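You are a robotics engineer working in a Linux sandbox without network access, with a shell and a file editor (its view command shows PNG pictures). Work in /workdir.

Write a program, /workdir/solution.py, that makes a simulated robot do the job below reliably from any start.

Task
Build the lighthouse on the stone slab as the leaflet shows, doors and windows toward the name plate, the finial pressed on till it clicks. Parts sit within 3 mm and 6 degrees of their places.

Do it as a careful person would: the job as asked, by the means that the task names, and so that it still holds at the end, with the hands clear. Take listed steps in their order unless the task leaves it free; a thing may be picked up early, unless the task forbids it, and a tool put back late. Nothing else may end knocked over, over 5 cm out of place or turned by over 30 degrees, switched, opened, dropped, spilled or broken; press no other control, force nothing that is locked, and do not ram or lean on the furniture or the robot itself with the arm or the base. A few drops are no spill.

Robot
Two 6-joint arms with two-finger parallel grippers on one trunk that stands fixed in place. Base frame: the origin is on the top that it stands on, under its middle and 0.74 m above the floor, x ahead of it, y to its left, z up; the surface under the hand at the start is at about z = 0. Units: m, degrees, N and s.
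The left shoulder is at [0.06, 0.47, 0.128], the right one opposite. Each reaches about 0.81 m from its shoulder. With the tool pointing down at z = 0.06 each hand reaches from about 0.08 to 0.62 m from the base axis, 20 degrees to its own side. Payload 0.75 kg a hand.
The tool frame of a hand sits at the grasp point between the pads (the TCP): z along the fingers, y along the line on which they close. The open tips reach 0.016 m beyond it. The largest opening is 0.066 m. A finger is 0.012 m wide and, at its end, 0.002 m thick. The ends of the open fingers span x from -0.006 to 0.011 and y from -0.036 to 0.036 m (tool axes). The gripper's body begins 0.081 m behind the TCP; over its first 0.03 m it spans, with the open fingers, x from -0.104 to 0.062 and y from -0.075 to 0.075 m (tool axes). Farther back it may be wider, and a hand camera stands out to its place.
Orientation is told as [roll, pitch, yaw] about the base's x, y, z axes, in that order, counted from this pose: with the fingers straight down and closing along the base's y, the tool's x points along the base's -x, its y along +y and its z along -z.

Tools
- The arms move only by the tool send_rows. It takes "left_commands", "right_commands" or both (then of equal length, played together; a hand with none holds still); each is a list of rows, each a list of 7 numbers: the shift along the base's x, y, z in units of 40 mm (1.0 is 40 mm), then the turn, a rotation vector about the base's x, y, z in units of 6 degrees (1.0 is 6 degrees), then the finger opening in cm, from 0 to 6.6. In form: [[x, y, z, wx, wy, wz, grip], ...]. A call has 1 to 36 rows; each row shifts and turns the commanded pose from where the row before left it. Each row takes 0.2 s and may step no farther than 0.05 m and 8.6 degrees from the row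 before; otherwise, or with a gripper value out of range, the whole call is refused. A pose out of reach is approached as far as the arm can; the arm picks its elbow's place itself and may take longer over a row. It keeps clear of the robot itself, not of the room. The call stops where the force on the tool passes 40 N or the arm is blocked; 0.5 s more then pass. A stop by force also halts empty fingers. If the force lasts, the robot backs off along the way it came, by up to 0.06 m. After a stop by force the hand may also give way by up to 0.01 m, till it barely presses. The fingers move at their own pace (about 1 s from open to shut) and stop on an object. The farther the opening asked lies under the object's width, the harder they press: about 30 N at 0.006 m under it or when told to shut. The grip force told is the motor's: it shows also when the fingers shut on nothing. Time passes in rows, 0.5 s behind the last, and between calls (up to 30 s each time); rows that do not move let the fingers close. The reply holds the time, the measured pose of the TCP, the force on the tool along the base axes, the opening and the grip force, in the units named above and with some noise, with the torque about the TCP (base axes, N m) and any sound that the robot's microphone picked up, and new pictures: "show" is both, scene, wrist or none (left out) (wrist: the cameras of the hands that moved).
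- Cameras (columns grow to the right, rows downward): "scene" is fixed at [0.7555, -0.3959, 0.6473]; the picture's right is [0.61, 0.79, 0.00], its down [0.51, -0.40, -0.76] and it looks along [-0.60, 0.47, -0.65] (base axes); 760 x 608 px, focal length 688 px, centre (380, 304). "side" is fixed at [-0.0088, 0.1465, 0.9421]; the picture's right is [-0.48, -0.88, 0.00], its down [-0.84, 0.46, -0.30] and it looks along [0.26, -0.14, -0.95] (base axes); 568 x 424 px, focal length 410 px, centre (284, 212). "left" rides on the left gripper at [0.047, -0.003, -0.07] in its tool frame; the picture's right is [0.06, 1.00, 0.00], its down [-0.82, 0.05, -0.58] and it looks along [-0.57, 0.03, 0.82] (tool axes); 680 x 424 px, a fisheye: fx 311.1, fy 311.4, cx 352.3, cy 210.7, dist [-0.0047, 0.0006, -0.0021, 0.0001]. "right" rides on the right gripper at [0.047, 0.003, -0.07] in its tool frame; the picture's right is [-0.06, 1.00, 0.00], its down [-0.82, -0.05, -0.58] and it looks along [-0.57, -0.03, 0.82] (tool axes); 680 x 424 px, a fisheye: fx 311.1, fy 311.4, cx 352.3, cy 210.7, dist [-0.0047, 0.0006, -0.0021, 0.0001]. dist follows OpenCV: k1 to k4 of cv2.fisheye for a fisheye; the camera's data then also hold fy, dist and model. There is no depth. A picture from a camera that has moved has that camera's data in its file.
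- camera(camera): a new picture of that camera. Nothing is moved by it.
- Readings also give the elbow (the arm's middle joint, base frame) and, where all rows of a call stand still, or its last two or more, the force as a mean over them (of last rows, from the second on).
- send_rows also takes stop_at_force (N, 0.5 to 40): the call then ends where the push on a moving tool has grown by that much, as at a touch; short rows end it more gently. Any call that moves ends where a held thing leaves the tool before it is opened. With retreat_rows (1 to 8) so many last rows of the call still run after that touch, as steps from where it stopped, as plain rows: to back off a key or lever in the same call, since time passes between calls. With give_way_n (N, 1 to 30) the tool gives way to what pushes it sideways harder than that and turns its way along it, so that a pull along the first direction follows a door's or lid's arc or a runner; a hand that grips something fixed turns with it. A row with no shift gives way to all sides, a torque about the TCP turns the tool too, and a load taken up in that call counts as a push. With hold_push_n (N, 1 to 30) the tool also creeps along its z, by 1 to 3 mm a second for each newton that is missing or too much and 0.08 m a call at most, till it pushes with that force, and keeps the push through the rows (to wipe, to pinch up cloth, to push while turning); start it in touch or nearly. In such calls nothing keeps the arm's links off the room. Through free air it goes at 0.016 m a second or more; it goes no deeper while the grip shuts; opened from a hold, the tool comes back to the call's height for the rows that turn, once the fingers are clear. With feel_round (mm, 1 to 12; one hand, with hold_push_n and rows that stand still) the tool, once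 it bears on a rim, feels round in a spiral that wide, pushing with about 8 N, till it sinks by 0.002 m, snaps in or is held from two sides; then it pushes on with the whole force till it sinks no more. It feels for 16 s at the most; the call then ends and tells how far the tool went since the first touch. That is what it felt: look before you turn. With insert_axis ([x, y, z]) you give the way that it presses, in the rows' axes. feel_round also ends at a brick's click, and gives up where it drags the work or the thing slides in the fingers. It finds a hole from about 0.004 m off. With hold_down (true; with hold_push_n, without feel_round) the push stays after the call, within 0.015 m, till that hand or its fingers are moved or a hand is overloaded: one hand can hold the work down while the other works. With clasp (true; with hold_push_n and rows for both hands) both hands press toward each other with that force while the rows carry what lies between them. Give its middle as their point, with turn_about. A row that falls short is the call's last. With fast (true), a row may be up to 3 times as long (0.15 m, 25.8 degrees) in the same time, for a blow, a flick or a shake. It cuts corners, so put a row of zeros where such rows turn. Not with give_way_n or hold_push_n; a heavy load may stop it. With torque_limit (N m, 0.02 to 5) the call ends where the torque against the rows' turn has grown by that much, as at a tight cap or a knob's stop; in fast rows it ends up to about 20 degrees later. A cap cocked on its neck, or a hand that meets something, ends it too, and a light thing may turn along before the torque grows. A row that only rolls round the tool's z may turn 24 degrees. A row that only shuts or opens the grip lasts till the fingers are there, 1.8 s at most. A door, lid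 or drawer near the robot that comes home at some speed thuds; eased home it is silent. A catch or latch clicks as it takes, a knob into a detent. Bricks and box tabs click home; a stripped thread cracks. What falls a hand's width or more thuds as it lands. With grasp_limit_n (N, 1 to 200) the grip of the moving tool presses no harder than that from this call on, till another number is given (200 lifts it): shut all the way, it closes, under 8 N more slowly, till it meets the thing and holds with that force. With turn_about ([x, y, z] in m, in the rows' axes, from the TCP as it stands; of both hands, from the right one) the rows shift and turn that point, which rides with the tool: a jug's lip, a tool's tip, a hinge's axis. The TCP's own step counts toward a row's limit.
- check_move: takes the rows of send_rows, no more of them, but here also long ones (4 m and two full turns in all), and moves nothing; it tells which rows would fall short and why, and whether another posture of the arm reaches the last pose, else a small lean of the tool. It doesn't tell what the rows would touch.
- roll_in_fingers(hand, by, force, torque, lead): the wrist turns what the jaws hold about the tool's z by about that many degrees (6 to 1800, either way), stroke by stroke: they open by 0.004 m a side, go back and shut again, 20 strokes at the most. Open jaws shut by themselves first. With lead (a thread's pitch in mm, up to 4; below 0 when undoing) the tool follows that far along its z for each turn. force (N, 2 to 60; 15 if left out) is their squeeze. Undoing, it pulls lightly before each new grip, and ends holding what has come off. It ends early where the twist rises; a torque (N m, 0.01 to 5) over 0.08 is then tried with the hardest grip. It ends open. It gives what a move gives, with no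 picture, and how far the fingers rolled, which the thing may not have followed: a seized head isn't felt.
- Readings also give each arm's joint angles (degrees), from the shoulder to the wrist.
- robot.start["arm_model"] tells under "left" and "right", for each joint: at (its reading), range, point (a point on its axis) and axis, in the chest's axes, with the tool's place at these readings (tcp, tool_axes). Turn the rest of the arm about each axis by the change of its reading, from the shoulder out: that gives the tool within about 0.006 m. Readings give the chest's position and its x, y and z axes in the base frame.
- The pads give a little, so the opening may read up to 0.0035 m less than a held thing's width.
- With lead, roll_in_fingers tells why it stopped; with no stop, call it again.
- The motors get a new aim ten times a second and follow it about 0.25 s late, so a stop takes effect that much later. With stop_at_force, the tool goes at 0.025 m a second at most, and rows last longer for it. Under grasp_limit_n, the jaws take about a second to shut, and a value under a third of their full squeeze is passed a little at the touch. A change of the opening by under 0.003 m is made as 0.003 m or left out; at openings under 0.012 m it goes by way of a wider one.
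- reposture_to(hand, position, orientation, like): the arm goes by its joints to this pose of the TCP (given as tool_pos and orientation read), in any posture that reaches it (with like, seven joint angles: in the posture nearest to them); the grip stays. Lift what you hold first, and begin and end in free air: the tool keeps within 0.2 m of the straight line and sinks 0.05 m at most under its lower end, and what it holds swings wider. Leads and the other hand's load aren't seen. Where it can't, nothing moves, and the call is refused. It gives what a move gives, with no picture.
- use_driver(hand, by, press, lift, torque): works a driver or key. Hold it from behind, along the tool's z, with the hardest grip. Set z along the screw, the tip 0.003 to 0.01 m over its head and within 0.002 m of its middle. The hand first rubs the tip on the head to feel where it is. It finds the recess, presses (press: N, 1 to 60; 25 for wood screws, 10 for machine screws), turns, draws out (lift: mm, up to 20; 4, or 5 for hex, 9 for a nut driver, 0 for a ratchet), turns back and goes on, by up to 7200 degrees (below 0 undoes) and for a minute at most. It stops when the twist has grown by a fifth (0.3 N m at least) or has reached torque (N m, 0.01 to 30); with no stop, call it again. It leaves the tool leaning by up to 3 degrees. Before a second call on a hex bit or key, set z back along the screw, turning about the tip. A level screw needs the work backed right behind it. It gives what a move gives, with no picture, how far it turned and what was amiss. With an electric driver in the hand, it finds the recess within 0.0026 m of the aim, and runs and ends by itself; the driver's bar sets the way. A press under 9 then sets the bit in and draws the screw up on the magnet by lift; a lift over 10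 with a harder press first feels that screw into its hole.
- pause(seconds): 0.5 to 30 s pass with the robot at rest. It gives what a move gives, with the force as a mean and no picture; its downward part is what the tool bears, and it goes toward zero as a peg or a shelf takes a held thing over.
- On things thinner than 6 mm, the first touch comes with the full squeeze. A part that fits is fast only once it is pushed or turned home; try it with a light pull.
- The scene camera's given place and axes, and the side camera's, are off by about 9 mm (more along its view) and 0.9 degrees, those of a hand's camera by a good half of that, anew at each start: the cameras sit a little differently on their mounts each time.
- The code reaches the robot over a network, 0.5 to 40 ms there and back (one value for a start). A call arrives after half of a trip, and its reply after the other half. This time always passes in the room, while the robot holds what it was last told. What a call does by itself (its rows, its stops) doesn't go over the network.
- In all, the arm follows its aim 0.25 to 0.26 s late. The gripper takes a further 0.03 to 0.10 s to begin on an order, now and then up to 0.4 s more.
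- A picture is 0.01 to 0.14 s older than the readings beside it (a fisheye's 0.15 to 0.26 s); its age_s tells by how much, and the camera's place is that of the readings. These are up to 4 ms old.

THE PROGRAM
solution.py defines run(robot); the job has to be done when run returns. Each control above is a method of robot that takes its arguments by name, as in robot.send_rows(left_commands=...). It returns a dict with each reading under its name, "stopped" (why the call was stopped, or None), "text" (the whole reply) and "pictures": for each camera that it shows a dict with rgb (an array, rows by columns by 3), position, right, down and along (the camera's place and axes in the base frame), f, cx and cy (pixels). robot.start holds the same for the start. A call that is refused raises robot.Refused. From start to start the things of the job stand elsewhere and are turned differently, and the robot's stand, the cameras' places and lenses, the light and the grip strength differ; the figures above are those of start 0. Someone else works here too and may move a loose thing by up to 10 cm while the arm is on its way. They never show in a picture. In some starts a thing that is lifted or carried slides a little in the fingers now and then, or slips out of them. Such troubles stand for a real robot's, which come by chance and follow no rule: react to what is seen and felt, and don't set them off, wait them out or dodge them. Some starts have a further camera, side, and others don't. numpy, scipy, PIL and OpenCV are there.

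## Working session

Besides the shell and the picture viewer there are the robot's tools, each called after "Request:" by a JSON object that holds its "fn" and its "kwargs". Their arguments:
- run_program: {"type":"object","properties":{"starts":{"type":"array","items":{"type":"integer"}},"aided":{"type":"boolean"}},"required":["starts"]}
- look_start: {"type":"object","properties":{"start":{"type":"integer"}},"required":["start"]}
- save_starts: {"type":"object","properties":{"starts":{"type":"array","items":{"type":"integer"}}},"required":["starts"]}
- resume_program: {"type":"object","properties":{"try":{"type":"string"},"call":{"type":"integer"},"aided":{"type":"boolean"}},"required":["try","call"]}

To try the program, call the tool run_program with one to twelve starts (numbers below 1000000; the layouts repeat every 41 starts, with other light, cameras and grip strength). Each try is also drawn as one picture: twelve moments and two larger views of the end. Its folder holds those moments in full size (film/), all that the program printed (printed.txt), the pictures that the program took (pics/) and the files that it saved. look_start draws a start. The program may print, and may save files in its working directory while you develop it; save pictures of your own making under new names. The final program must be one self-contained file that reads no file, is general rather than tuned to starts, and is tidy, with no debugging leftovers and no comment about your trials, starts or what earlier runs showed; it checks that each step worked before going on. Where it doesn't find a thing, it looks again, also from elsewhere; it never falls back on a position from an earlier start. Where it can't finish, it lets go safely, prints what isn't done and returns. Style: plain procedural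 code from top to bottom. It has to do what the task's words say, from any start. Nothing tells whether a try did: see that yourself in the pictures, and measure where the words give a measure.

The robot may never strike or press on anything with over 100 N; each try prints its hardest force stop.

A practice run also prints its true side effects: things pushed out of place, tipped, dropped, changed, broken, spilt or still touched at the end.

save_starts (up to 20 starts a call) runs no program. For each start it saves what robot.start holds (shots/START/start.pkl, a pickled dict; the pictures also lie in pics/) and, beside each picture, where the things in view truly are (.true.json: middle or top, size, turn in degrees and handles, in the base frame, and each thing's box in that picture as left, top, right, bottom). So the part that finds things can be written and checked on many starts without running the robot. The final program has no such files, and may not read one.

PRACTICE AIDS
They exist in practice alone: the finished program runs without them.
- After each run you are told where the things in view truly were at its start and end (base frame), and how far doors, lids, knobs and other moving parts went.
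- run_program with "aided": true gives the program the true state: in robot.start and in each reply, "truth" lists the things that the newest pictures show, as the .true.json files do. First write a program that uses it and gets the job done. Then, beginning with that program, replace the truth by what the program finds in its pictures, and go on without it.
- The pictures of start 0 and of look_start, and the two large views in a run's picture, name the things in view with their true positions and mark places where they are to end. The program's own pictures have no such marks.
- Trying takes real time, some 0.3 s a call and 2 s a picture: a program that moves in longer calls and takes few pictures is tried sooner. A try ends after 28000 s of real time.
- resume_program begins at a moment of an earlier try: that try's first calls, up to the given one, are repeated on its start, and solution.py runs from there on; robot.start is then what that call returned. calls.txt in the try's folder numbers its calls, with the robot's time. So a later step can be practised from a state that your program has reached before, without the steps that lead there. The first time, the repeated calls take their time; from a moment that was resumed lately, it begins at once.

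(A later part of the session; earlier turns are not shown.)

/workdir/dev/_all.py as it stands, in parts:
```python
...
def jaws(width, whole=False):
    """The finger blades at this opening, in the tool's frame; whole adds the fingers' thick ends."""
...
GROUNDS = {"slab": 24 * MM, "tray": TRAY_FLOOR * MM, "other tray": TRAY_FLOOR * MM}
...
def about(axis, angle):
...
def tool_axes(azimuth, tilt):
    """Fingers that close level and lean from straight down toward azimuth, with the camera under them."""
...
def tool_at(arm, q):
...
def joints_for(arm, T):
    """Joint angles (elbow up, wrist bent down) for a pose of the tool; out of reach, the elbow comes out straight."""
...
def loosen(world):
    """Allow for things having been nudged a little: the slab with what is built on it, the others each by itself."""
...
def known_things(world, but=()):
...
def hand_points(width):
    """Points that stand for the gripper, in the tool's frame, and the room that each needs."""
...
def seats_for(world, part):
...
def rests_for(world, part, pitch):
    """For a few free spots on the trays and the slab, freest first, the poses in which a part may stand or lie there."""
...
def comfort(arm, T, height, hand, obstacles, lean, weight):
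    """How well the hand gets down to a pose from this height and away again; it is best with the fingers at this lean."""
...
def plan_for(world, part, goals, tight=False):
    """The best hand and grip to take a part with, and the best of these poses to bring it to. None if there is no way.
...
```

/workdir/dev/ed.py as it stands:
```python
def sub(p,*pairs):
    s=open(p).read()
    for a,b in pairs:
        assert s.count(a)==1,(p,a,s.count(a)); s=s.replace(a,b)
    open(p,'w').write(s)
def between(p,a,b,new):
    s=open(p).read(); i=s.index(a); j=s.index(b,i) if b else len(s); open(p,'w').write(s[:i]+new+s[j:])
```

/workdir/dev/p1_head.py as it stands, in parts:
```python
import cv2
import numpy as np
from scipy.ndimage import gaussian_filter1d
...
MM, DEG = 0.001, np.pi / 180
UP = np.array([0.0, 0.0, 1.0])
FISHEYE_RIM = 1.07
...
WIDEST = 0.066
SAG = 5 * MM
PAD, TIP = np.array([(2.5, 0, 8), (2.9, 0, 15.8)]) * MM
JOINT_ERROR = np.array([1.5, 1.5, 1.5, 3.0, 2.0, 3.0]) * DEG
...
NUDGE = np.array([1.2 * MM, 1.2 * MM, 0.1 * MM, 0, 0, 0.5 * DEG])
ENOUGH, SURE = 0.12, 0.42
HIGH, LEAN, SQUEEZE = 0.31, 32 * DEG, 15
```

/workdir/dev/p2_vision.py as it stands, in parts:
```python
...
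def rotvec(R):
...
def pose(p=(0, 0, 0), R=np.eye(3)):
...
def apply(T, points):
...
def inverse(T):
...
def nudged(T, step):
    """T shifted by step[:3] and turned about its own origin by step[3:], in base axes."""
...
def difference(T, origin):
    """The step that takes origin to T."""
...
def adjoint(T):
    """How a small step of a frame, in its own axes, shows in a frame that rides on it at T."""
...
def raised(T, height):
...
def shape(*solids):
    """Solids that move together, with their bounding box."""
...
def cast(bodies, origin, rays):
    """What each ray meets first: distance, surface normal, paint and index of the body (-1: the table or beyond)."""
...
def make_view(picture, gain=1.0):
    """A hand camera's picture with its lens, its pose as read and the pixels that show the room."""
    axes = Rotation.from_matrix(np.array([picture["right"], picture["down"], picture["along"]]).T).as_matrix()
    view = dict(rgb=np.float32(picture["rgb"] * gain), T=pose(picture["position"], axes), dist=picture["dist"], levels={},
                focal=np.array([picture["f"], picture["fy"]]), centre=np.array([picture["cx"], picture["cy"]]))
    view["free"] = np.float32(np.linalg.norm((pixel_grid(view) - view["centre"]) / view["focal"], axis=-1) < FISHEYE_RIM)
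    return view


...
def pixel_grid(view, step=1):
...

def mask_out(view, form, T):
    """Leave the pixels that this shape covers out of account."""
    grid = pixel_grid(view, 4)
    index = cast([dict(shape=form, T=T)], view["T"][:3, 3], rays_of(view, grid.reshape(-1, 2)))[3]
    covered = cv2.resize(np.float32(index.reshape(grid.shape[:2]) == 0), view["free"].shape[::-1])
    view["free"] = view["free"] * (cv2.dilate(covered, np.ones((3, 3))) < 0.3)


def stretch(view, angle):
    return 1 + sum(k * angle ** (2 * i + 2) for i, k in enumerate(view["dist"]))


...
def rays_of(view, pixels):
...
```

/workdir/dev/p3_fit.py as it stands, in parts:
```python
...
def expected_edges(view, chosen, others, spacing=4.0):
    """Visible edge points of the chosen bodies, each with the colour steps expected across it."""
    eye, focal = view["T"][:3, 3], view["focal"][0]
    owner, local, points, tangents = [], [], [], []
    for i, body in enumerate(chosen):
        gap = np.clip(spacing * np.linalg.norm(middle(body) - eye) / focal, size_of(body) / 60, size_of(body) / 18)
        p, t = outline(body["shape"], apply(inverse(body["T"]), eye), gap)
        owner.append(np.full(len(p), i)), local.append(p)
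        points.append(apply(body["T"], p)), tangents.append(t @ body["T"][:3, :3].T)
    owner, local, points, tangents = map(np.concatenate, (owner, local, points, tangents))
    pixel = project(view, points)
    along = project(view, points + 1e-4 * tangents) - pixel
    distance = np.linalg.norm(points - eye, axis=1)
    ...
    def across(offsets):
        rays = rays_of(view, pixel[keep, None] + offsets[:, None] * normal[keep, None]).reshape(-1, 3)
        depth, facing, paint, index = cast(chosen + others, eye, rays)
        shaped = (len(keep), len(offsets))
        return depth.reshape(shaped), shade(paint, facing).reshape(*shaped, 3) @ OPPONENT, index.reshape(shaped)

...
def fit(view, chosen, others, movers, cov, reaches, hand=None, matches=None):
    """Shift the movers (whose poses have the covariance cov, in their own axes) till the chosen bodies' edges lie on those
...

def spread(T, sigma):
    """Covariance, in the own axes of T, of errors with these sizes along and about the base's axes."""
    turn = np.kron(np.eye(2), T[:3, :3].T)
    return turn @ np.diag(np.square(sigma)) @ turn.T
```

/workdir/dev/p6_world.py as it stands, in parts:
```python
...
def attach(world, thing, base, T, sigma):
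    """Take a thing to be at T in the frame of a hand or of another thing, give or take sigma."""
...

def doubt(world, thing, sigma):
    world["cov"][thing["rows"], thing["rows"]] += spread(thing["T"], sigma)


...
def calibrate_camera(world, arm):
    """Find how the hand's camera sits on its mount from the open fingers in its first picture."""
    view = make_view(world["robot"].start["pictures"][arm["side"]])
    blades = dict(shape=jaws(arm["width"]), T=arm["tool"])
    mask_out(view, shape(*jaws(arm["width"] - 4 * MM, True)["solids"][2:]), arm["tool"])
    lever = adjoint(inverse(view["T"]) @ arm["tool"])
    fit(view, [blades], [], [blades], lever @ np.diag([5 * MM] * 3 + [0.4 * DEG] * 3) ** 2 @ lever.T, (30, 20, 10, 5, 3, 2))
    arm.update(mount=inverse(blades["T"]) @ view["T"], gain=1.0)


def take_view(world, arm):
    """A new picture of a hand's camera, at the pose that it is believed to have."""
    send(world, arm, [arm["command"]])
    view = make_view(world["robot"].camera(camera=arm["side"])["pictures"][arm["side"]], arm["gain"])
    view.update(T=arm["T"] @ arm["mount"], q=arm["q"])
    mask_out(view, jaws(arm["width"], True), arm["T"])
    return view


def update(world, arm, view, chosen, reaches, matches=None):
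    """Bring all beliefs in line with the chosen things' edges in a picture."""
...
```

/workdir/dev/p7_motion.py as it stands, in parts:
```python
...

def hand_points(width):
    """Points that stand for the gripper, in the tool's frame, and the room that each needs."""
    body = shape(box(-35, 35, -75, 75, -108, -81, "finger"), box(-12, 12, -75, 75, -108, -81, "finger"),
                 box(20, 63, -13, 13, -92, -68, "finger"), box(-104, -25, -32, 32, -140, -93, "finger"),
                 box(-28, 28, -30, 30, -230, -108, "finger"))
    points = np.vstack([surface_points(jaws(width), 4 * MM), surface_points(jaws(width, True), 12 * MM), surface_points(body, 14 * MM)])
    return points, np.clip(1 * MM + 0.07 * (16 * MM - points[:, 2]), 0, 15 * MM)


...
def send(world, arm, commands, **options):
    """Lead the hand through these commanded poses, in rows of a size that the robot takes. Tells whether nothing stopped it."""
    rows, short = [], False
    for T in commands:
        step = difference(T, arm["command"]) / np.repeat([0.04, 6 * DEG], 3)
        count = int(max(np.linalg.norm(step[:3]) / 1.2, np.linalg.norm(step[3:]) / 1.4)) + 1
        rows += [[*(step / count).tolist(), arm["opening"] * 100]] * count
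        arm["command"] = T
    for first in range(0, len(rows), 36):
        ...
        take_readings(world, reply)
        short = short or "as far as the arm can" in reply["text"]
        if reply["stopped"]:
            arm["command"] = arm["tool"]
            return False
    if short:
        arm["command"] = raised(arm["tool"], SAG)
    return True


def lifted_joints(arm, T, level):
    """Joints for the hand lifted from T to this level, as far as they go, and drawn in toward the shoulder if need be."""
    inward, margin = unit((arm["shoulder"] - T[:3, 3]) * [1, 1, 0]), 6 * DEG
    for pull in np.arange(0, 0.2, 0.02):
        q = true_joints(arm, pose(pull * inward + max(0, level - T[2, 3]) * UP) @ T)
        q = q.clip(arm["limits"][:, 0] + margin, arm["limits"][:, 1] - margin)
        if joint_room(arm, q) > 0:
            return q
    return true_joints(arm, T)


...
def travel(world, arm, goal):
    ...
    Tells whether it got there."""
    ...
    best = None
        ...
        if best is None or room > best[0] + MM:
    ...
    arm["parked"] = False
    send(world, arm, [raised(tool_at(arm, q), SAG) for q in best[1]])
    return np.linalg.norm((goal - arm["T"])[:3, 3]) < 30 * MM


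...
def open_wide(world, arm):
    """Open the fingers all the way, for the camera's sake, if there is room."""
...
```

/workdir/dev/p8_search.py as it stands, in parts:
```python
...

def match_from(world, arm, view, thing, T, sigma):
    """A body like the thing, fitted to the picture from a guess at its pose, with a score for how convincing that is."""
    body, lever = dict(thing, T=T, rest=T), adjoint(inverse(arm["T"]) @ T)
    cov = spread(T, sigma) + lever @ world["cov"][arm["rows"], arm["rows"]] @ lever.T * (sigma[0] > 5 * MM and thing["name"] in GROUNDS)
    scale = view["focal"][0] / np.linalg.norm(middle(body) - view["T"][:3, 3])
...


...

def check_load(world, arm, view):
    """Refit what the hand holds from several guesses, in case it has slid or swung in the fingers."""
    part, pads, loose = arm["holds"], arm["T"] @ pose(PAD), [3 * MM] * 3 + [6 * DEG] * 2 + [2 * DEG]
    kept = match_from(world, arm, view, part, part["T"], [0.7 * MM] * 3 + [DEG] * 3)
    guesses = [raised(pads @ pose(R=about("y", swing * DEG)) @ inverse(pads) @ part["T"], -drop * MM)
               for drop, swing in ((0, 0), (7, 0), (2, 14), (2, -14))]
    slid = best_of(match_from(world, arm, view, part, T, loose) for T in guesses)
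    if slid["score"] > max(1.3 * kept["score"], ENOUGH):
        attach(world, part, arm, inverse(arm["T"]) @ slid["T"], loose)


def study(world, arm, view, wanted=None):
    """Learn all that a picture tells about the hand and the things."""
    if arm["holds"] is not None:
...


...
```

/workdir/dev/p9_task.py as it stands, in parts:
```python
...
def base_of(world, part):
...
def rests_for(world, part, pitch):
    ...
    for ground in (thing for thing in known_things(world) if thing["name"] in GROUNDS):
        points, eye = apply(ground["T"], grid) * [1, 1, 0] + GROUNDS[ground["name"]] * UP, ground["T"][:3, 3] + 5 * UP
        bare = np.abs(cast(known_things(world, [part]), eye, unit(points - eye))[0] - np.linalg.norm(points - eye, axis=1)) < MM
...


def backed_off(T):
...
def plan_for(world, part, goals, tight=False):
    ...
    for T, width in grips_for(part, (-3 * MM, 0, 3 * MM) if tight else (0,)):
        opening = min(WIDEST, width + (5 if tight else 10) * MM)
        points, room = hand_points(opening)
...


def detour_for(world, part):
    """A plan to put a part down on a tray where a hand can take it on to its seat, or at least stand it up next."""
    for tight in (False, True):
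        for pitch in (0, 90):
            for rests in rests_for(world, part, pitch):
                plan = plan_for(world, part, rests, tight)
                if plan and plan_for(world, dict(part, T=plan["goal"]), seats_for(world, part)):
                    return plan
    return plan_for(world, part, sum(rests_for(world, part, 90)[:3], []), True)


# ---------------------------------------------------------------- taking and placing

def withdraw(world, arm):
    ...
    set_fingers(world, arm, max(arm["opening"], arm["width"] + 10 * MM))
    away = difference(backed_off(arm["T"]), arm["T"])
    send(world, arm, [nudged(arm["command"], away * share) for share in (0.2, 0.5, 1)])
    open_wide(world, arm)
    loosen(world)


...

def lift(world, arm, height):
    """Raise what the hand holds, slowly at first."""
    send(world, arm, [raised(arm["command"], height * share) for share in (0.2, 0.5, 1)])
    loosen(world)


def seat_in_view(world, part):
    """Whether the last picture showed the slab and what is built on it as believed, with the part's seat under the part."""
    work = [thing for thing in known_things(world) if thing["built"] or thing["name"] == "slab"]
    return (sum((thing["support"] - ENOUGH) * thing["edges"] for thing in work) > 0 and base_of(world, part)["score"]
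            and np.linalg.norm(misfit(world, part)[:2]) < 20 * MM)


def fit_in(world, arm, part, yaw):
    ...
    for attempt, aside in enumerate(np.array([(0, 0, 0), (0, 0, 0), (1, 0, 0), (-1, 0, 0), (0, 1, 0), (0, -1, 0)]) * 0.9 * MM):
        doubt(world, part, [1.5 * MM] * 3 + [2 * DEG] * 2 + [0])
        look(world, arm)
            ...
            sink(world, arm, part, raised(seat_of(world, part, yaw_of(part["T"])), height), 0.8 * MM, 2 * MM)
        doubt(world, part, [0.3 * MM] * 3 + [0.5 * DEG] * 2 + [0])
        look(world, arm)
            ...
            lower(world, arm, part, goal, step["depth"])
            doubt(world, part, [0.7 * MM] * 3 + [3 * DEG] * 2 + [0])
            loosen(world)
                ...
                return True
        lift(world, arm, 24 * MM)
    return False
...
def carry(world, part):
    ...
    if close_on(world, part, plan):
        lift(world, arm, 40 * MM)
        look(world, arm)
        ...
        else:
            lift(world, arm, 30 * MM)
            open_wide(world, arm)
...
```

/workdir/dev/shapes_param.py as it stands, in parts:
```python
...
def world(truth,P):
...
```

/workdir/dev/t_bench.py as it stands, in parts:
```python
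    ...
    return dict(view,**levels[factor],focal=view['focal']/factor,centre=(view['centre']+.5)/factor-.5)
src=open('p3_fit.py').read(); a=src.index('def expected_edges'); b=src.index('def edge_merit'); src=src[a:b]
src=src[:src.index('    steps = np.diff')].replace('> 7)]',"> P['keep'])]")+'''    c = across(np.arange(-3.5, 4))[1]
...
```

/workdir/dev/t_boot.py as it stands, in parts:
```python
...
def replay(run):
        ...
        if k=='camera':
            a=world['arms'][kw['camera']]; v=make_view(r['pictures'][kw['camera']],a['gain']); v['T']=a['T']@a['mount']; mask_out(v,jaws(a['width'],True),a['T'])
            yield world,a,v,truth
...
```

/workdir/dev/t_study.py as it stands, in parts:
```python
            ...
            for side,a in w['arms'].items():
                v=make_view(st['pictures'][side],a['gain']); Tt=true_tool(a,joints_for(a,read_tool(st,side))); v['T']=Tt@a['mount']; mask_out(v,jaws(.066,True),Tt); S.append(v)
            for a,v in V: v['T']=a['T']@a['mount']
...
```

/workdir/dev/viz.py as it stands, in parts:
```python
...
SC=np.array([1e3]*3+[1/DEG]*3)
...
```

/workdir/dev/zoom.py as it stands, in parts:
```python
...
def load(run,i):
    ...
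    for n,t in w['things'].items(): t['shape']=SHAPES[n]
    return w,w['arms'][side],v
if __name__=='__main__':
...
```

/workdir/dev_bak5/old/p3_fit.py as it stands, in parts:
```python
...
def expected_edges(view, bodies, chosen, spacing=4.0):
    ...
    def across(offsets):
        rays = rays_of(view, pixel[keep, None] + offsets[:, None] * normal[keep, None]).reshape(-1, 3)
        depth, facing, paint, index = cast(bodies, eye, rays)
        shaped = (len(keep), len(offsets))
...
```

```bash
cd /workdir/dev; export OMP_NUM_THREADS=1; cat > t_sag.py <<'E'
from zoom import *
D=[]
for run in sorted(glob.glob('/workdir/runs/'+sys.argv[1]+'*')):
    run=run.split('/')[-1]
    for f in sorted(glob.glob(f'/workdir/runs/{run}/w*.pkl')):
        w,side=pickle.load(open(f,'rb'))[:2]; arm=w['arms'][side]
        D.append((int(run.split('start')[1])*2+(side=='right'),np.hypot(*(arm['tool'][:3,3]-arm['shoulder'])[:2]),*(difference(arm['tool'],arm['command'])*SC),*((arm['q']-joints_for(arm,arm['command']))/DEG)))
D=np.array(D)
for lo in np.arange(.2,.75,.05):
    m=(D[:,1]>lo)&(D[:,1]<lo+.05)
    if m.any(): print(f'{lo:.2f}',m.sum(),'z',np.quantile(D[m,4],[0,.1,.5,.9,1]),'xy',np.quantile(np.hypot(D[m,2],D[m,3]),[.5,.9,1]),*[np.quantile(D[m,8+j],[.03,.5,.97]) for j in range(3)])
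for k in np.unique(D[:,0]):
    m=D[:,0]==k; print(int(k//2),int(k%2),*[np.quantile(D[m,8+j],[.02,.5,.98]) for j in range(6)])
E
python3 t_sag.py 023
```

```text
0.20 29 z [-1.3  0.3  3.8  6.   7.9] xy [1.7 4.9 8.1] [-0.9 -0.2  1.1] [-1.7 -0.6  0.2] [-0.9 -0.2  1.1]
0.25 28 z [-4.8 -2.4  1.5  6.6  7.1] xy [2.4 5.8 7.6] [-0.9 -0.3  0.8] [-1.8 -0.4  1.1] [-1.7  0.1  1.2]
0.30 59 z [-9.  -4.5  3.8  6.9  8.2] xy [2.5 6.4 8.2] [-0.7  0.   0.8] [-1.5 -0.2  1.3] [-1.6 -0.2  1.4]
0.35 69 z [-11.9  -7.7   0.6   6.1   7.5] xy [2.8 7.3 8.9] [-0.5 -0.2  0.4] [-1.4 -0.2  1.2] [-1.3  0.4  1.7]
0.40 112 z [-13.3  -8.4  -1.6   5.9   7.7] xy [3.2 6.5 7.7] [-0.7 -0.1  0.6] [-1.1  0.1  1.6] [-1.8 -0.1  1.6]
0.45 185 z [-19.5 -13.7  -3.    3.7  15.9] xy [3.  5.7 7.4] [-0.6 -0.   0.7] [-1.   0.7  2.5] [-1.7 -0.3  1.6]
0.50 67 z [-21.6 -15.1  -4.4   3.2   5.4] xy [2.9 6.5 7.5] [-0.5 -0.1  0.3] [-1.2  0.6  2.8] [-2.5  0.4  2.5]
0.55 71 z [-25.  -17.8  -3.3   3.   12.9] xy [3.6 6.  8. ] [-0.7 -0.   0.5] [-1.5 -0.1  1.7] [-0.9  1.3  3.3]
0.60 145 z [-28.4 -22.4 -11.6   0.7  18.6] xy [2.6 4.7 8.1] [-0.7 -0.   0.6] [-2.7  0.6  2.1] [-1.1  0.5  5.9]
4 0 [-0.8 -0.2  0.2] [-1.4  0.1  3.3] [-3.   0.1  1.3] [-0.4  0.2  1.3] [-0.8  0.4  3.4] [-1.1 -0.1  0.5]
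4 1 [-1.  -0.2  0.4] [-0.9  0.2  2.5] [-1.8 -0.7  0.7] [-1.6 -0.2  1.7] [0.3 2.1 2.9] [-1.4  0.6  1.6]
7 0 [-0.8  0.1  0.8] [-1.   0.2  1.9] [-1.7 -0.3  1.3] [-4.  -0.4  1.4] [-0.7  0.7  2.4] [-1.  0.  4.]
7 1 [-0.5 -0.   0.4] [-0.7  0.3  1.7] [-0.2  1.1  3.3] [-0.7 -0.1  0.9] [-1.5 -0.4  1. ] [-1.3 -0.2  0.6]
12 0 [-0.5  0.   0.6] [-3.1  0.7  2.6] [-1.7  0.1  8.1] [-1.6  0.   0.8] [-4.6  0.5  2.4] [-0.4  0.4  1.4]
12 1 [-0.6 -0.5  0.5] [-1.  -0.1  0.9] [-0.7  0.4  0.6] [-1.6  0.4  0.5] [-0.3  0.2  1.6] [-0.4 -0.1  1.1]
39 0 [-0.7  0.2  1.4] [-1.3  0.   1.5] [-1.7  0.2  1.7] [-1.4  0.1  1.2] [-0.8  0.5  2.4] [-0.6  0.2  1.9]
39 1 [-0.9 -0.3  0.5] [-1.4  0.4  2.1] [-2.5 -0.1  2.6] [-1.2  0.1  4.5] [-1.3  0.6  3.1] [-4.8 -0.1  1.1]
43 0 [-0.8 -0.1  0.7] [-1.7 -0.3  1.4] [-1.4  0.3  2.3] [-1.3  0.2  1. ] [-1.   0.4  2.5] [-0.8  0.1  1.7]
43 1 [-0.6 -0.1  0.4] [-1.4 -0.2  2.2] [-1.3  0.5  2.2] [-1.1  0.1  1.7] [-1.2 -0.1  2.2] [-1.5 -0.3  0.8]
101 0 [-0.6  0.1  0.9] [-2.  -0.3  1.9] [-1.5  0.3  1.9] [-1.1 -0.   2. ] [-0.8  0.3  1.9] [-3.2  0.1  1.2]
101 1 [-0.7  0.   0.6] [-1.5  0.3  2.3] [-1.8  0.4  3.8] [-1.7  0.   1.6] [-2.3  0.   2.8] [-1.2 -0.1  1.5]
```

```bash
cd /workdir/dev; export OMP_NUM_THREADS=1; python3 - <<'E'
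from ed import *
sub('p1_head.py',("SAG = 5 * MM\n",""))
sub('p7_motion.py',('''        short = short or "as far as the arm can" in reply["text"]
        if reply["stopped"]:
            arm["command"] = arm["tool"]
            return False
    if short:
        arm["command"] = raised(arm["tool"], SAG)
    return True
''','''        short = short or "as far as the arm can" in reply["text"]
        if short or reply["stopped"]:
            arm["command"] = arm["tool"]
        if reply["stopped"]:
            return False
    return True


def sag(arm, T):
    """How far the hand may hang below its command at this pose."""
    return 0.056 * max(0, np.hypot(*(T[:3, 3] - arm["shoulder"])[:2]) - 0.2)


def lift(world, arm, height, aside=(0, 0)):
    """Raise the hand by at least this height, slowly at first."""
    slack = max(0, sag(arm, arm["tool"]) + (arm["tool"] - arm["command"])[2, 3])
    send(world, arm, [pose(np.r_[aside, height + slack] * share) @ arm["command"] for share in (0.2, 0.4, 0.65, 1)])
    loosen(world)
'''),
('''    send(world, arm, [raised(tool_at(arm, q), SAG) for q in best[1]])
    return''','''    path = [tool_at(arm, q) for q in best[1]]
    if send(world, arm, [raised(T, sag(arm, T)) for T in path]) and (excess := (arm["T"] - goal)[2, 3]) > 12 * MM:
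        send(world, arm, [raised(arm["command"], 4 * MM - excess)])
    return'''))
sub('p9_task.py',('''    away = difference(backed_off(arm["T"]), arm["T"])
    send(world, arm, [nudged(arm["command"], away * share) for share in (0.2, 0.5, 1)])
    open_wide(world, arm)
    loosen(world)
''','''    away = difference(backed_off(arm["T"]), arm["T"])
    lift(world, arm, away[2] - 8 * MM, away[:2])
    open_wide(world, arm)
'''),('''def lift(world, arm, height):
    """Raise what the hand holds, slowly at first."""
    send(world, arm, [raised(arm["command"], height * share) for share in (0.2, 0.5, 1)])
    loosen(world)


''',''),("lift(world, arm, 24 * MM)","lift(world, arm, 14 * MM)"),("lift(world, arm, 40 * MM)","lift(world, arm, 30 * MM)"))
E
python3 - <<'E'
from zoom import *
import time
w,arm,v=load('023_start12',50); p=w['things']['life ring']; print(p['T'][:3,3]*1e3,[ (n,t['T'][:3,3]*1e3,rotvec(t['T'][:3,:3])/DEG) for n,t in w['things'].items() if n in GROUNDS],[a['holds'] and a['holds']['name'] for a in w['arms'].values()])
E
grep -n 'V4[0-9] \|V5[0-5] ' ../runs/023_start12/log.txt | cut -c1-30 | tr '\n' ' '
```

```text
[424.9 271.3   5.3] [('slab', array([445.2, -15.7,   0.7]), array([-0.4, -0.1, 12.3])), ('tray', array([429.3, 211.7,   0.4]), array([ -0.,   0., -86.])), ('other tray', array([ 439.9, -235.9,   -0. ]), array([ -0. ,   0.1, -93.1]))] ['roof', None]
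202:  V40 l t373 c245 hand[ 0. 207:  V41 l t377 c249 hand[ 0. 209:  V42 l t380 c252 hand[-0. 214:  V43 l t383 c256 hand[-0. 216:  V44 l t385 c259 hand[ 0. 221:  V45 l t388 c263 hand[ 0. 223:  V46 l t391 c266 hand[-0. 228:  V47 l t394 c270 hand[ 0. 230:  V48 l t396 c273 hand[-0. 235:  V49 l t400 c277 hand[ 0. 239:  V50 l t409 c281 hand[-0. 257:  V51 l t426 c302 hand[ 0. 262:  V52 l t430 c305 hand[ 0. 266:  V53 l t435 c311 hand[-0. 271:  V54 l t442 c318 hand[ 0. 273:  V55 l t451 c321 hand[-0. 
```

```bash
cd /workdir/dev; export OMP_NUM_THREADS=1; sed -n 356,364p ../runs/023_start12/log.txt | cut -c1-50;  cat > t_det.py <<'E'
from zoom import *
import time,cProfile,pstats
w,arm,v=load('023_start12',68); p=w['things']['life ring']
for rests in rests_for(w,p,0):
    t0=time.time(); a=plan_for(w,p,rests); t1=time.time(); b=plan_for(w,dict(p,T=rests[0]),seats_for(w,p))
    print(rests[0][:3,3]*1e3,a and (a['arm']['side'],round(a['merit'],1)),b and (b['arm']['side'],round(b['merit'],1)),f'{t1-t0:.1f} {time.time()-t1:.1f}')
for a in w['arms'].values():
    print(a['side'],a['offsets']/DEG)
    for tilt in range(0,61,10):
        best=max((comfort(a,pose(seats_for(w,p)[0][:3,3]+12*MM*UP-tool_axes(az*DEG,tilt*DEG)@PAD,tool_axes(az*DEG,tilt*DEG)),37*MM,hand_points(.039),known_things(w,[p]),LEAN,.7),az) for az in range(0,360,15)); print(tilt,np.round(best,1),end=' ')
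    print()
cProfile.run("plan_for(w,p,seats_for(w,p))",'/tmp/prof'); pstats.Stats('/tmp/prof').sort_stats('cumtime').print_stats(14)
E
python3 t_det.py | cut -c1-150 | grep -v '^$'
```

```text
    !! c 419 ['left hand out of reach, approached 
  V70 l t532 c421 hand[ 0.  -0.  -0.1  0.   0.  -0
  see_on_seat roof => None w66.0 q[-45.  70.   7. 
  carry roof => True  16.3s
  detour_for life ring => ('left', np.float64(4.99
PLAN life ring left 5.0 pick 50 place -40 w29 open
  travel life ring => True w66.0 q[ -4.  26. 107. 
  V71 l t577 c425 hand[ 0.1 -0.2  0.4 -0.   0.  -0
      s [  3.7 -20.6   0.    0.7  -0.9   0.1] -> [
[471.  250.4   5. ] ('left', np.float64(5.7)) None 2.0 1.8
[495.2 191.9   5. ] ('left', np.float64(5.7)) None 3.2 2.6
[ 440.9 -237.4    5. ] None ('right', np.float64(5.6)) 3.0 2.6
[413.1 274.3   5. ] ('left', np.float64(5.7)) None 3.2 3.3
[ 444.5 -169.5    5. ] None ('right', np.float64(5.4)) 2.9 2.6
[ 361.  -233.1    5. ] None ('right', np.float64(5.4)) 2.3 2.8
left [ 0.7  0.  -0.  -1.9  0.2  0.1]
0 [ -8.4 345. ] 10 [ -8.3 345. ] 20 [ -8.1 345. ] 30 [ -8. 345.] 40 [ -8.1 345. ] 50 [ -8.2 345. ] 60 [ -8.3 345. ] 
right [-0.5  0.  -0.2  0.5  0.8  2. ]
0 [ -8.4 345. ] 10 [ -8.3 345. ] 20 [ 2.6 75. ] 30 [ 2.8 75. ] 40 [ 2.8 90. ] 50 [ 2.7 90. ] 60 [ 2.4 75. ] 
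Sun Jan  3 06:45:19 2027    /tmp/prof
         1999297 function calls (1997489 primitive calls) in 4.359 seconds
   Ordered by: cumulative time
   List reduced from 153 to 14 due to restriction <14>
   ncalls  tottime  percall  cumtime  percall filename:lineno(function)
        1    0.000    0.000    4.359    4.359 {built-in method builtins.exec}
        1    0.000    0.000    4.359    4.359 <string>:1(<module>)
        1    0.006    0.006    4.358    4.358 /workdir/dev/_all.py:1322(plan_for)
      144    0.009    0.000    2.494    0.017 /workdir/dev/_all.py:695(hand_points)
      452    0.008    0.000    1.745    0.004 /workdir/dev/_all.py:1302(comfort)
      452    0.009    0.000    1.713    0.004 /workdir/dev/_all.py:733(ease)
      434    0.012    0.000    1.354    0.003 /workdir/dev/_all.py:690(surface_points)
      620    0.025    0.000    1.337    0.002 /workdir/dev/_all.py:726(arm_clearance)
      435    0.372    0.001    1.333    0.003 /workdir/dev/_all.py:180(outline)
     1874    0.469    0.000    1.048    0.001 /workdir/dev/_all.py:103(block)
      620    0.310    0.001    1.018    0.002 /workdir/dev/_all.py:712(clearance)
      289    0.015    0.000    0.680    0.002 /workdir/dev/_all.py:470(jaws)
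   130918    0.618    0.000    0.618    0.000 {method 'reduce' of 'numpy.ufunc' objects}
      720    0.004    0.000    0.426    0.001 /workdir/dev/_all.py:113(box)
```

```bash
cd /workdir/dev; export OMP_NUM_THREADS=1; python3 - <<'E'
from ed import *
sub('p1_head.py',("import cv2\n","from functools import lru_cache\n\nimport cv2\n"),
("ENOUGH, SURE","SLIP = np.array([3 * MM, 0.8 * MM, 3 * MM, 3 * DEG, 7 * DEG, 3 * DEG])\nENOUGH, SURE"))
sub('p7_motion.py',("def hand_points(width):","@lru_cache(64)\ndef hand_points(width):"))
sub('p9_task.py',("opening = min(WIDEST, width + (5 if tight else 10) * MM)","opening = min(WIDEST, round(width + (5 if tight else 10) * MM, 3))"),
('''apply(ground["T"], grid) * [1, 1, 0] + GROUNDS[ground["name"]] * UP, ground''','''apply(ground["T"], grid + GROUNDS[ground["name"]] * UP), ground'''))
between('p9_task.py','def detour_for','# ---------------------------------------------------------------- taking','''def detour_for(world, part):
    """A plan to put a part down where a hand can take it on to its seat; one that is upside down is laid on its side first."""
    pitches = (0,) if part["T"][2, 2] > 0.9 else (0, 90)
    rests = [rests for pitch in pitches for rests in rests_for(world, part, pitch)]
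    for tight in (False, True):
        for goals in rests:
            plan = plan_for(world, part, goals, tight)
            if plan and plan_for(world, dict(part, T=plan["goal"]), seats_for(world, part)):
                return plan
    return plan_for(world, part, sum(rests[-3:], []), True)


''')
# fingers as a body for the edges
between('p2_vision.py','def mask_out','def stretch','''def beside(view, form, T):
    """The pixels that show the room and aren't covered by this shape."""
    grid = pixel_grid(view, 4)
    index = cast([dict(shape=form, T=T)], view["T"][:3, 3], rays_of(view, grid.reshape(-1, 2)))[3]
    covered = cv2.resize(np.float32(index.reshape(grid.shape[:2]) == 0), view["rgb"].shape[1::-1])
    lens = np.linalg.norm((pixel_grid(view) - view["centre"]) / view["focal"], axis=-1) < FISHEYE_RIM
    return np.float32(lens & (cv2.dilate(covered, np.ones((3, 3))) < 0.3))


''')
sub('p2_vision.py',('''    view = dict(rgb=np.float32(picture["rgb"] * gain), T=pose(picture["position"], axes), dist=picture["dist"], levels={},
                focal=np.array([picture["f"], picture["fy"]]), centre=np.array([picture["cx"], picture["cy"]]))
    view["free"] = np.float32(np.linalg.norm((pixel_grid(view) - view["centre"]) / view["focal"], axis=-1) < FISHEYE_RIM)
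    return view
''','''    return dict(rgb=np.float32(picture["rgb"] * gain), T=pose(picture["position"], axes), dist=picture["dist"], levels={}, fingers=[],
                focal=np.array([picture["f"], picture["fy"]]), centre=np.array([picture["cx"], picture["cy"]]))
'''),("its lens, its pose as read and the pixels that show the room.","its lens and its pose as read."))
sub('p6_world.py',('''    mask_out(view, shape(*jaws(arm["width"] - 4 * MM, True)["solids"][2:]), arm["tool"])''','''    view["free"] = beside(view, shape(*jaws(arm["width"] - 4 * MM, True)["solids"][2:]), arm["tool"])'''),
('''    view.update(T=arm["T"] @ arm["mount"], q=arm["q"])
    mask_out(view, jaws(arm["width"], True), arm["T"])
    return view
''','''    view.update(T=arm["T"] @ arm["mount"], q=arm["q"])
    mask_fingers(arm, view)
    return view
'''),('''def take_view(''','''def mask_fingers(arm, view):
    """Leave the fingers' pixels out of account, except round a held part, whose outline shows against them."""
    fingers, part = jaws(arm["width"], True), arm["holds"]
    view["free"] = beside(view, fingers, arm["T"])
    if part is not None:
        on_part = beside(view, fingers, raised(arm["T"], 9)) - beside(view, part["shape"], part["T"])
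        view.update(free=np.maximum(view["free"], cv2.dilate(on_part, np.ones((41, 17)))), fingers=[(fingers, inverse(arm["mount"]))])


def take_view('''))
sub('p3_fit.py',('''    owner, local, points, tangents = [], [], [], []
''','''    bodies = chosen + others + [dict(shape=form, T=view["T"] @ T) for form, T in view["fingers"]]
    owner, local, points, tangents = [], [], [], []
'''),("cast(chosen + others, eye, rays)","cast(bodies, eye, rays)"))
sub('zoom.py',("levels={}","levels={},fingers=[]"),("    return w,w['arms'][side],v","    mask_fingers(w['arms'][side],v)\n    return w,w['arms'][side],v"))
sub('t_bench.py',("levels={},","levels={},fingers=[],"))
E
python3 t_det.py | head -12 | cut -c1-150; python3 t_load.py 023_start101 | grep 'roof\|lamp\|finial\|life' | cut -c1-150 | grep -v ' 2[2-9] \| 3[019] \| 4[0-6] '; python3 zoom.py 125 roof 023_start101:19,21,38  023_start12:21,20,19
```

```text
[471.  250.4   5.3] ('left', np.float64(5.7)) None 2.0 1.2
[495.2 191.9   5.3] ('left', np.float64(5.7)) None 1.2 1.1
[ 440.9 -237.4    4.8] None ('right', np.float64(5.6)) 1.2 1.5
[413.1 274.3   5.4] ('left', np.float64(5.7)) None 1.7 1.2
[ 444.5 -169.5    4.8] None ('right', np.float64(5.4)) 1.3 1.4
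[451.7 -42.4  25. ] ('left', np.float64(5.1)) ('right', np.float64(5.7)) 1.1 0.7
[ 361.  -233.2    4.9] None ('right', np.float64(5.4)) 0.8 0.9
[393.9 -59.   25. ] ('left', np.float64(5.7)) ('right', np.float64(5.7)) 0.9 1.0
left [ 0.7  0.  -0.  -1.9  0.2  0.1]
0 [ -8.4 345. ] 10 [ -8.3 345. ] 20 [ -8.1 345. ] 30 [ -8. 345.] 40 [ -8.1 345. ] 50 [ -8.2 345. ] 60 [ -8.3 345. ] 
right [-0.5  0.  -0.2  0.5  0.8  2. ]
0 [ -8.4 345. ] 10 [ -8.3 345. ] 20 [ 2.6 75. ] 30 [ 2.8 75. ] 40 [ 2.8 90. ] 50 [ 2.7 90. ] 60 [ 2.4 75. ] 
start101 19 roof kept 0.57/185 pl 1.00 slid 0.57/186 pl 1.00 [ 0.3  0.  -0.3  0.1  0.4 -0.2] 
start101 20 roof kept 0.55/186 pl 1.00 slid 0.55/186 pl 1.00 [ 0.1  0.4 -0.1  0.8 -0.1 -0.4] 
start101 21 roof kept 0.50/186 pl 1.00 slid 0.51/186 pl 1.00 [ 0.1 -0.2 -0.1 -0.4 -0.1 -0.1] 
start101 32 roof kept 0.55/198 pl 1.00 slid 0.57/185 pl 1.00 [-1.6 -1.5  0.6  0.1 -5.6  0.4] 
start101 36 roof kept 0.56/185 pl 1.00 slid 0.57/186 pl 1.00 [-0.   0.2 -0.   1.5  0.8 -0.2] 
start101 37 roof kept 0.55/186 pl 1.00 slid 0.55/186 pl 1.00 [ 0.1 -0.1 -0.2 -0.4 -0.3 -0.3] 
start101 38 roof kept 0.50/186 pl 1.00 slid 0.51/186 pl 1.00 [ 0.1 -0.1 -0.2 -0.3 -0.2 -0.2] 
start101 50 life rin kept 0.39/226 pl 1.00 slid 0.39/226 pl 1.00 [-0.4  0.2 -0.4  0.1  0.7 -0. ] 
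start101 51 life rin kept 0.39/224 pl 1.00 slid 0.41/207 pl 1.00 [ 0.1  0.1 -0.1 -1.5 -0.1  0.3] 
start101 52 life rin kept 0.39/224 pl 1.00 slid 0.39/222 pl 1.00 [ 0.   0.1 -0.1  0.   0.2  0. ] 
start101 53 life rin kept 0.39/225 pl 1.00 slid 0.39/225 pl 1.00 [ 0.1 -0.2  0.2 -0.7 -0.1 -0. ] 
start101 54 life rin kept 0.29/225 pl 1.00 slid 0.30/170 pl 1.00 [  0.1  -0.1  -3.4 -12.7  -2.8   0. ] 
start101 55 life rin kept 0.40/213 pl 1.00 slid 0.45/195 pl 1.00 [-0.  -1.3  0.3 -5.3  0.5  0.6] 
start101 56 life rin kept 0.31/164 pl 1.00 slid 0.34/152 pl 1.00 [-0.  -0.4  1.1  4.8  0.7  0. ] 
start101 97 lamp kept 0.41/160 pl 1.00 slid 0.41/161 pl 1.00 [ 0.  -0.4  0.3 -1.  -0.5  0. ] 
start101 98 lamp kept 0.34/151 pl 1.00 slid 0.35/149 pl 1.00 [-0.1 -0.  -0.4 -1.1  1.3 -0. ] 
start101 99 lamp kept 0.31/158 pl 1.00 slid 0.32/150 pl 1.00 [ 0.1  0.1 -0.6 -1.9  1.6 -0. ] 
start101 100 lamp kept 0.25/124 pl 1.00 slid 0.26/119 pl 1.00 [ 1.1  2.7 -0.9  2.7  0.3 -0.1] 
start101 118 finial kept 0.39/81 pl 1.00 slid 0.48/78 pl 1.00 [ 0.4 -2.2 -1.3 -4.6  0.1  0.5] 
start101 119 finial kept 0.54/74 pl 1.00 slid 0.54/74 pl 1.00 [ 0.   0.   0.1 -0.  -0.3  0. ] 
start101 123 finial kept 0.41/69 pl 1.00 slid 0.47/71 pl 1.00 [ 0.  -0.6 -1.7  3.9  0.6 -0.3] 
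start101 124 finial kept 0.40/68 pl 1.00 slid 0.45/68 pl 1.00 [ 1.7  0.5 -0.4  1.1 -2.6 -0. ] 
start101 125 finial kept 0.38/66 pl 1.00 slid 0.41/67 pl 1.00 [ 1.1  0.3 -0.2  0.6 -2.6  0. ] 
start101 126 finial kept 0.36/54 pl 0.90 slid 0.41/64 pl 1.00 [-0.2 -0.1 -0.1 -0.   0.7  0.1] 
```

View /workdir/v/a.jpg

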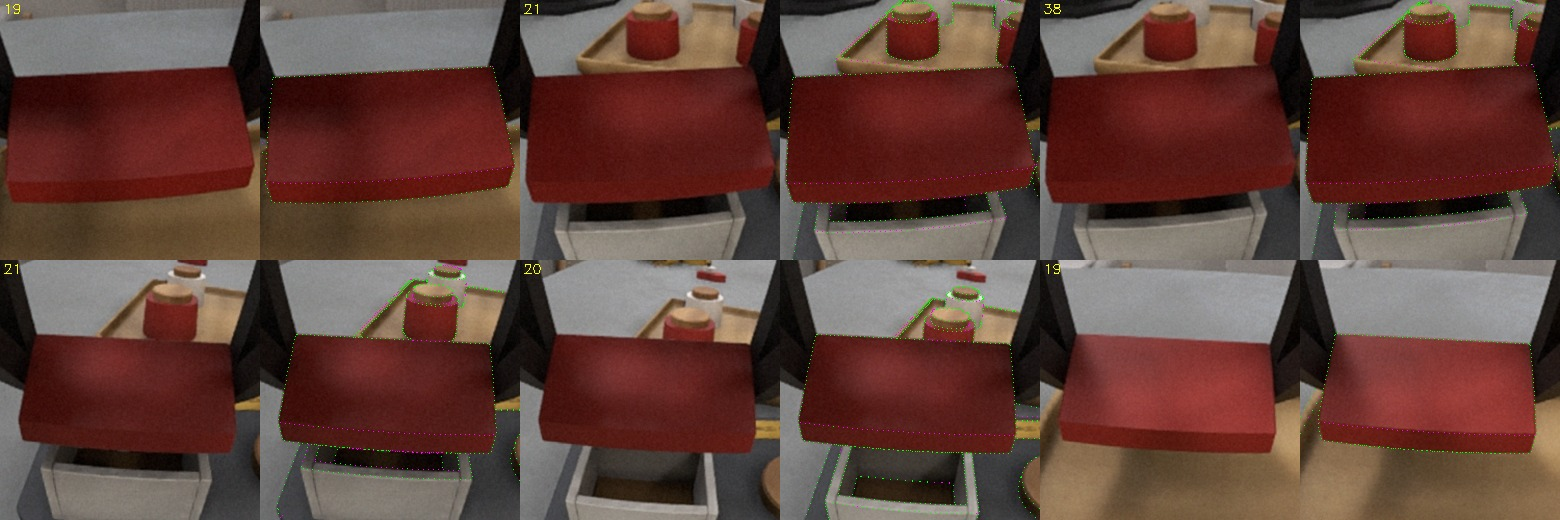

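```bash
cd /workdir/dev; export OMP_NUM_THREADS=1; python3 - <<'E'
from ed import *
between('p2_vision.py','def beside','def stretch','''def covered_by(view, form, T, rim=(3, 3)):
    """The pixels that a shape covers, with a rim of this height and width."""
    grid = pixel_grid(view, 4)
    index = cast([dict(shape=form, T=T)], view["T"][:3, 3], rays_of(view, grid.reshape(-1, 2)))[3]
    return cv2.dilate(cv2.resize(np.float32(index.reshape(grid.shape[:2]) == 0), view["rgb"].shape[1::-1]), np.ones(rim)) > 0.3


def mask_out(view, hidden):
    """Leave these pixels, and the lens's dark rim, out of account."""
    view["free"] = np.float32((np.linalg.norm((pixel_grid(view) - view["centre"]) / view["focal"], axis=-1) < FISHEYE_RIM) & ~hidden)


''')
between('p6_world.py','def mask_fingers','def take_view','''def mask_fingers(arm, view):
    """Leave the fingers' pixels out of account, except round a held part, whose outline shows against them."""
    fingers, part = jaws(arm["width"], True), arm["holds"]
    hidden = covered_by(view, fingers, arm["T"])
    if part is not None:
        hidden &= ~covered_by(view, part["shape"], part["T"], (41, 17))
        view["fingers"] = [(fingers, inverse(arm["mount"]))]
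    mask_out(view, hidden)


''')
sub('p6_world.py',('''view["free"] = beside(view, shape(*jaws(arm["width"] - 4 * MM, True)["solids"][2:]), arm["tool"])''','''mask_out(view, covered_by(view, shape(*jaws(arm["width"] - 4 * MM, True)["solids"][2:]), arm["tool"]))'''),
('''def doubt(world, thing, sigma):
    world["cov"][thing["rows"], thing["rows"]] += spread(thing["T"], sigma)
''','''def doubt(world, thing, sigma, frame=None):
    world["cov"][thing["rows"], thing["rows"]] += spread(thing["T"], sigma, frame)


def doubt_grip(world, arm, share):
    """Allow for the held part having slid and swung between the pads by this share of what it may."""
    if arm["holds"] is not None:
        doubt(world, arm["holds"], share * SLIP, arm["T"] @ pose(PAD))
'''),('''    lever = adjoint(inverse(view["T"]) @ arm["tool"])
    fit(view, [blades], [], [blades], lever @ np.diag([5 * MM] * 3 + [0.4 * DEG] * 3) ** 2 @ lever.T, (30, 20, 10, 5, 3, 2))''',
'''    fit(view, [blades], [], [blades], spread(arm["tool"], [5 * MM] * 3 + [0.4 * DEG] * 3, view["T"]), (30, 20, 10, 5, 3, 2))'''))
between('p3_fit.py','def spread',None,'''def spread(T, sigma, frame=None):
    """Covariance, in the own axes of T, of errors with these sizes along and about the axes of a frame, or else of the base."""
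    lever = adjoint(inverse(pose(T[:3, 3]) if frame is None else frame) @ T)
    return lever @ np.diag(np.square(sigma)) @ lever.T
''')
sub('p8_search.py',("def match_from(world, arm, view, thing, T, sigma):","def match_from(world, arm, view, thing, T, sigma, frame=None):"),("cov = spread(T, sigma) + lever","cov = spread(T, sigma, frame) + lever"))
between('p8_search.py','def check_load','def study','''def check_load(world, arm, view):
    """Refit what the hand holds from several guesses, in case it has slid or swung in the fingers."""
    part, pads = arm["holds"], arm["T"] @ pose(PAD)
    kept = match_from(world, arm, view, part, part["T"], [0.7 * MM] * 3 + [DEG] * 3)
    guesses = [raised(pads @ pose(R=about("y", swing * DEG)) @ inverse(pads) @ part["T"], -drop * MM)
               for drop, swing in SLIDES[:4 if kept["support"] > 2 * ENOUGH else None]]
    slid = max((match_from(world, arm, view, part, T, SLIP, pads) for T in guesses), key=lambda match: match["support"])
    if slid["support"] > max(1.25 * kept["support"], 1.4 * ENOUGH):
        attach(world, part, arm, inverse(arm["T"]) @ slid["T"], np.zeros(6))
        doubt_grip(world, arm, 0.7)


''')
sub('p1_head.py',("ENOUGH, SURE = 0.12, 0.42","SLIDES = ((0, 0), (6, 0), (2, 14), (2, -14), (12, 0), (-5, 0), (7, 14), (7, -14), (3, 30), (3, -30))\nENOUGH, SURE = 0.16, 0.45"))
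sub('p9_task.py',("doubt(world, part, [1.5 * MM] * 3 + [2 * DEG] * 2 + [0])","doubt_grip(world, arm, 0.4)"),("doubt(world, part, [0.3 * MM] * 3 + [0.5 * DEG] * 2 + [0])","doubt_grip(world, arm, 0.12)"),
("doubt(world, part, [0.7 * MM] * 3 + [3 * DEG] * 2 + [0])","doubt_grip(world, arm, 0.4)"),
('''for thing in work) > 0 and base_of(world, part)["score"]
''','''for thing in work) > 0 and part["score"] and base_of(world, part)["score"]
'''))
sub('t_boot.py',("mask_out(v,jaws(a['width'],True),a['T'])","mask_fingers(a,v)"))
sub('t_study.py',("mask_out(v,jaws(.066,True),Tt)","mask_out(v,covered_by(v,jaws(.066,True),Tt))"))
E
ls -d ../runs/011* ../runs/012* | sed 's/.*\///' | xargs -P2 -n1 python3 t_study.py 2>&1 | cut -c1-200
```

```text
012_start0
  1 23s lamp:0.00 lantern:0.00 finial:0.00 | 
  2 3s lamp:0.00 lantern:0.00 finial:0.00 | door -1
  3 2s lamp:0.00 lantern:0.00 finial:0.00 | door -1
  4 2s lamp:0.00 lantern:0.00 finial:0.00 | door -1
  5 3s lamp:0.00 lantern:0.00 finial:0.39 | door -1
  6 2s lantern:0.00 | door -1
  7 1s lantern:0.25 | door -1
  8 1s lantern:0.25 | door -1
  9 1s lantern:0.25 | door -1
011_start12
  1 29s cottage:0.00 roof:0.36 wide red drum:0.00 window drum:0.41 gallery:0.00 lamp:0.00 lantern:0.00 finial:0.00 | 
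  2 8s cottage:0.00 wide red drum:0.00 window drum:0.41 lantern:0.00 | 
  3 4s cottage:0.42 wide red drum:0.00 window drum:0.41 lantern:0.26 | 
  4 5s cottage:0.44 wide red drum:0.00 window drum:0.41 lantern:0.26 | 
  5 1s lantern:0.26 | 
  6 1s lantern:0.26 | 
  7 1s lantern:0.26 | 
  8 1s lantern:0.26 | door -0
  9 1s lantern:0.26 | door -0
012_start17
  1 25s lantern:0.00 finial:0.00 | 
  2 2s lantern:0.00 finial:0.00 | door -0
  3 2s lantern:0.00 finial:0.00 | door -0
  4 2s lantern:0.00 finial:0.00 | door -0
  5 3s lantern:0.00 finial:0.40!BAD | door -0
  6 3s lantern:0.00 | door -0
  7 1s lantern:0.28 | door 0
  8 1s lantern:0.28 | door -0
  9 1s lantern:0.28 | door -0
012_start18
  1 25s lamp:0.00 lantern:0.00 finial:0.00 | 
  2 2s lamp:0.00 lantern:0.00 finial:0.00 | door -0
  3 2s lamp:0.00 lantern:0.00 finial:0.00 | door -0
  4 2s lamp:0.00 lantern:0.00 finial:0.00 | door -0
  5 2s lamp:0.00 lantern:0.00 finial:0.35!BAD | door -0
  6 3s lamp:0.00 lantern:0.00 | door -0
  7 2s lantern:0.25 | door -0
  8 2s lantern:0.25 | door -0
  9 1s lantern:0.25 | door -0
012_start22
  1 24s lamp:0.00 lantern:0.00 finial:0.00 | 
  2 2s lamp:0.00 lantern:0.00 finial:0.00 | door -0
  3 2s lamp:0.00 lantern:0.00 finial:0.00 | door -0
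  4 2s lamp:0.00 lantern:0.00 finial:0.00 | door -0
  5 3s lamp:0.00 lantern:0.00 finial:0.40!BAD | door -0
  6 3s lantern:0.00 | door -0
  7 1s lantern:0.25 | door -0
  8 1s lantern:0.25 | door -0
  9 1s lantern:0.25 | door -0
012_start34
  1 21s lantern:0.25!BAD finial:0.00 | 
  2 2s lantern:0.25!BAD finial:0.00 | door -0
  3 2s lantern:0.25!BAD finial:0.00 | door -0
  4 2s lantern:0.25!BAD finial:0.00 | door -0
  5 3s lantern:0.25!BAD finial:0.35!BAD | door -0
  6 3s lantern:0.25!BAD | door 0
  7 1s lantern:0.25!BAD | door 0
  8 1s lantern:0.25!BAD | door 0
  9 1s lantern:0.25!BAD | door 0
012_start39
  1 23s lantern:0.00 finial:0.38 | 
  2 2s lantern:0.00 finial:0.38 | door -1
  3 2s lantern:0.00 finial:0.38 | door -1
  4 2s lantern:0.00 finial:0.38 | door -1
  5 2s lantern:0.00 finial:0.38 | door -0
  6 2s lantern:0.00 finial:0.38 | door -0
  7 1s lantern:0.28 | door -0
  8 1s lantern:0.28 | door -0
  9 1s lantern:0.28 | door -0
012_start4
  1 19s lamp:0.00 lantern:0.00 finial:0.37!BAD | 
  2 3s lamp:0.00 lantern:0.00 finial:0.37!BAD | door -1
  3 2s lamp:0.00 lantern:0.00 finial:0.37!BAD | door -1
  4 2s lamp:0.00 lantern:0.00 finial:0.37!BAD | door -1
  5 2s lamp:0.00 lantern:0.00 finial:0.37!BAD | door -1
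  6 4s lantern:0.00 finial:0.00!BAD | door -1
  7 2s lantern:0.26 | door -1
  8 1s lantern:0.26 | door -1
  9 1s lantern:0.26 | door -1
012_start7
  1 20s lamp:0.00 lantern:0.00 finial:0.00 | 
  2 2s lamp:0.00 lantern:0.00 finial:0.00 | door 1
  3 2s lamp:0.00 lantern:0.00 finial:0.00 | door 1
  4 2s lamp:0.00 lantern:0.00 finial:0.00 | door 1
  5 3s lamp:0.00 lantern:0.00 finial:0.37 | door 1
  6 2s lantern:0.00 finial:0.37 | door 1
  7 2s lantern:0.27 | door 1
  8 1s lantern:0.27 | door 1
  9 1s lantern:0.27 | door 1
```

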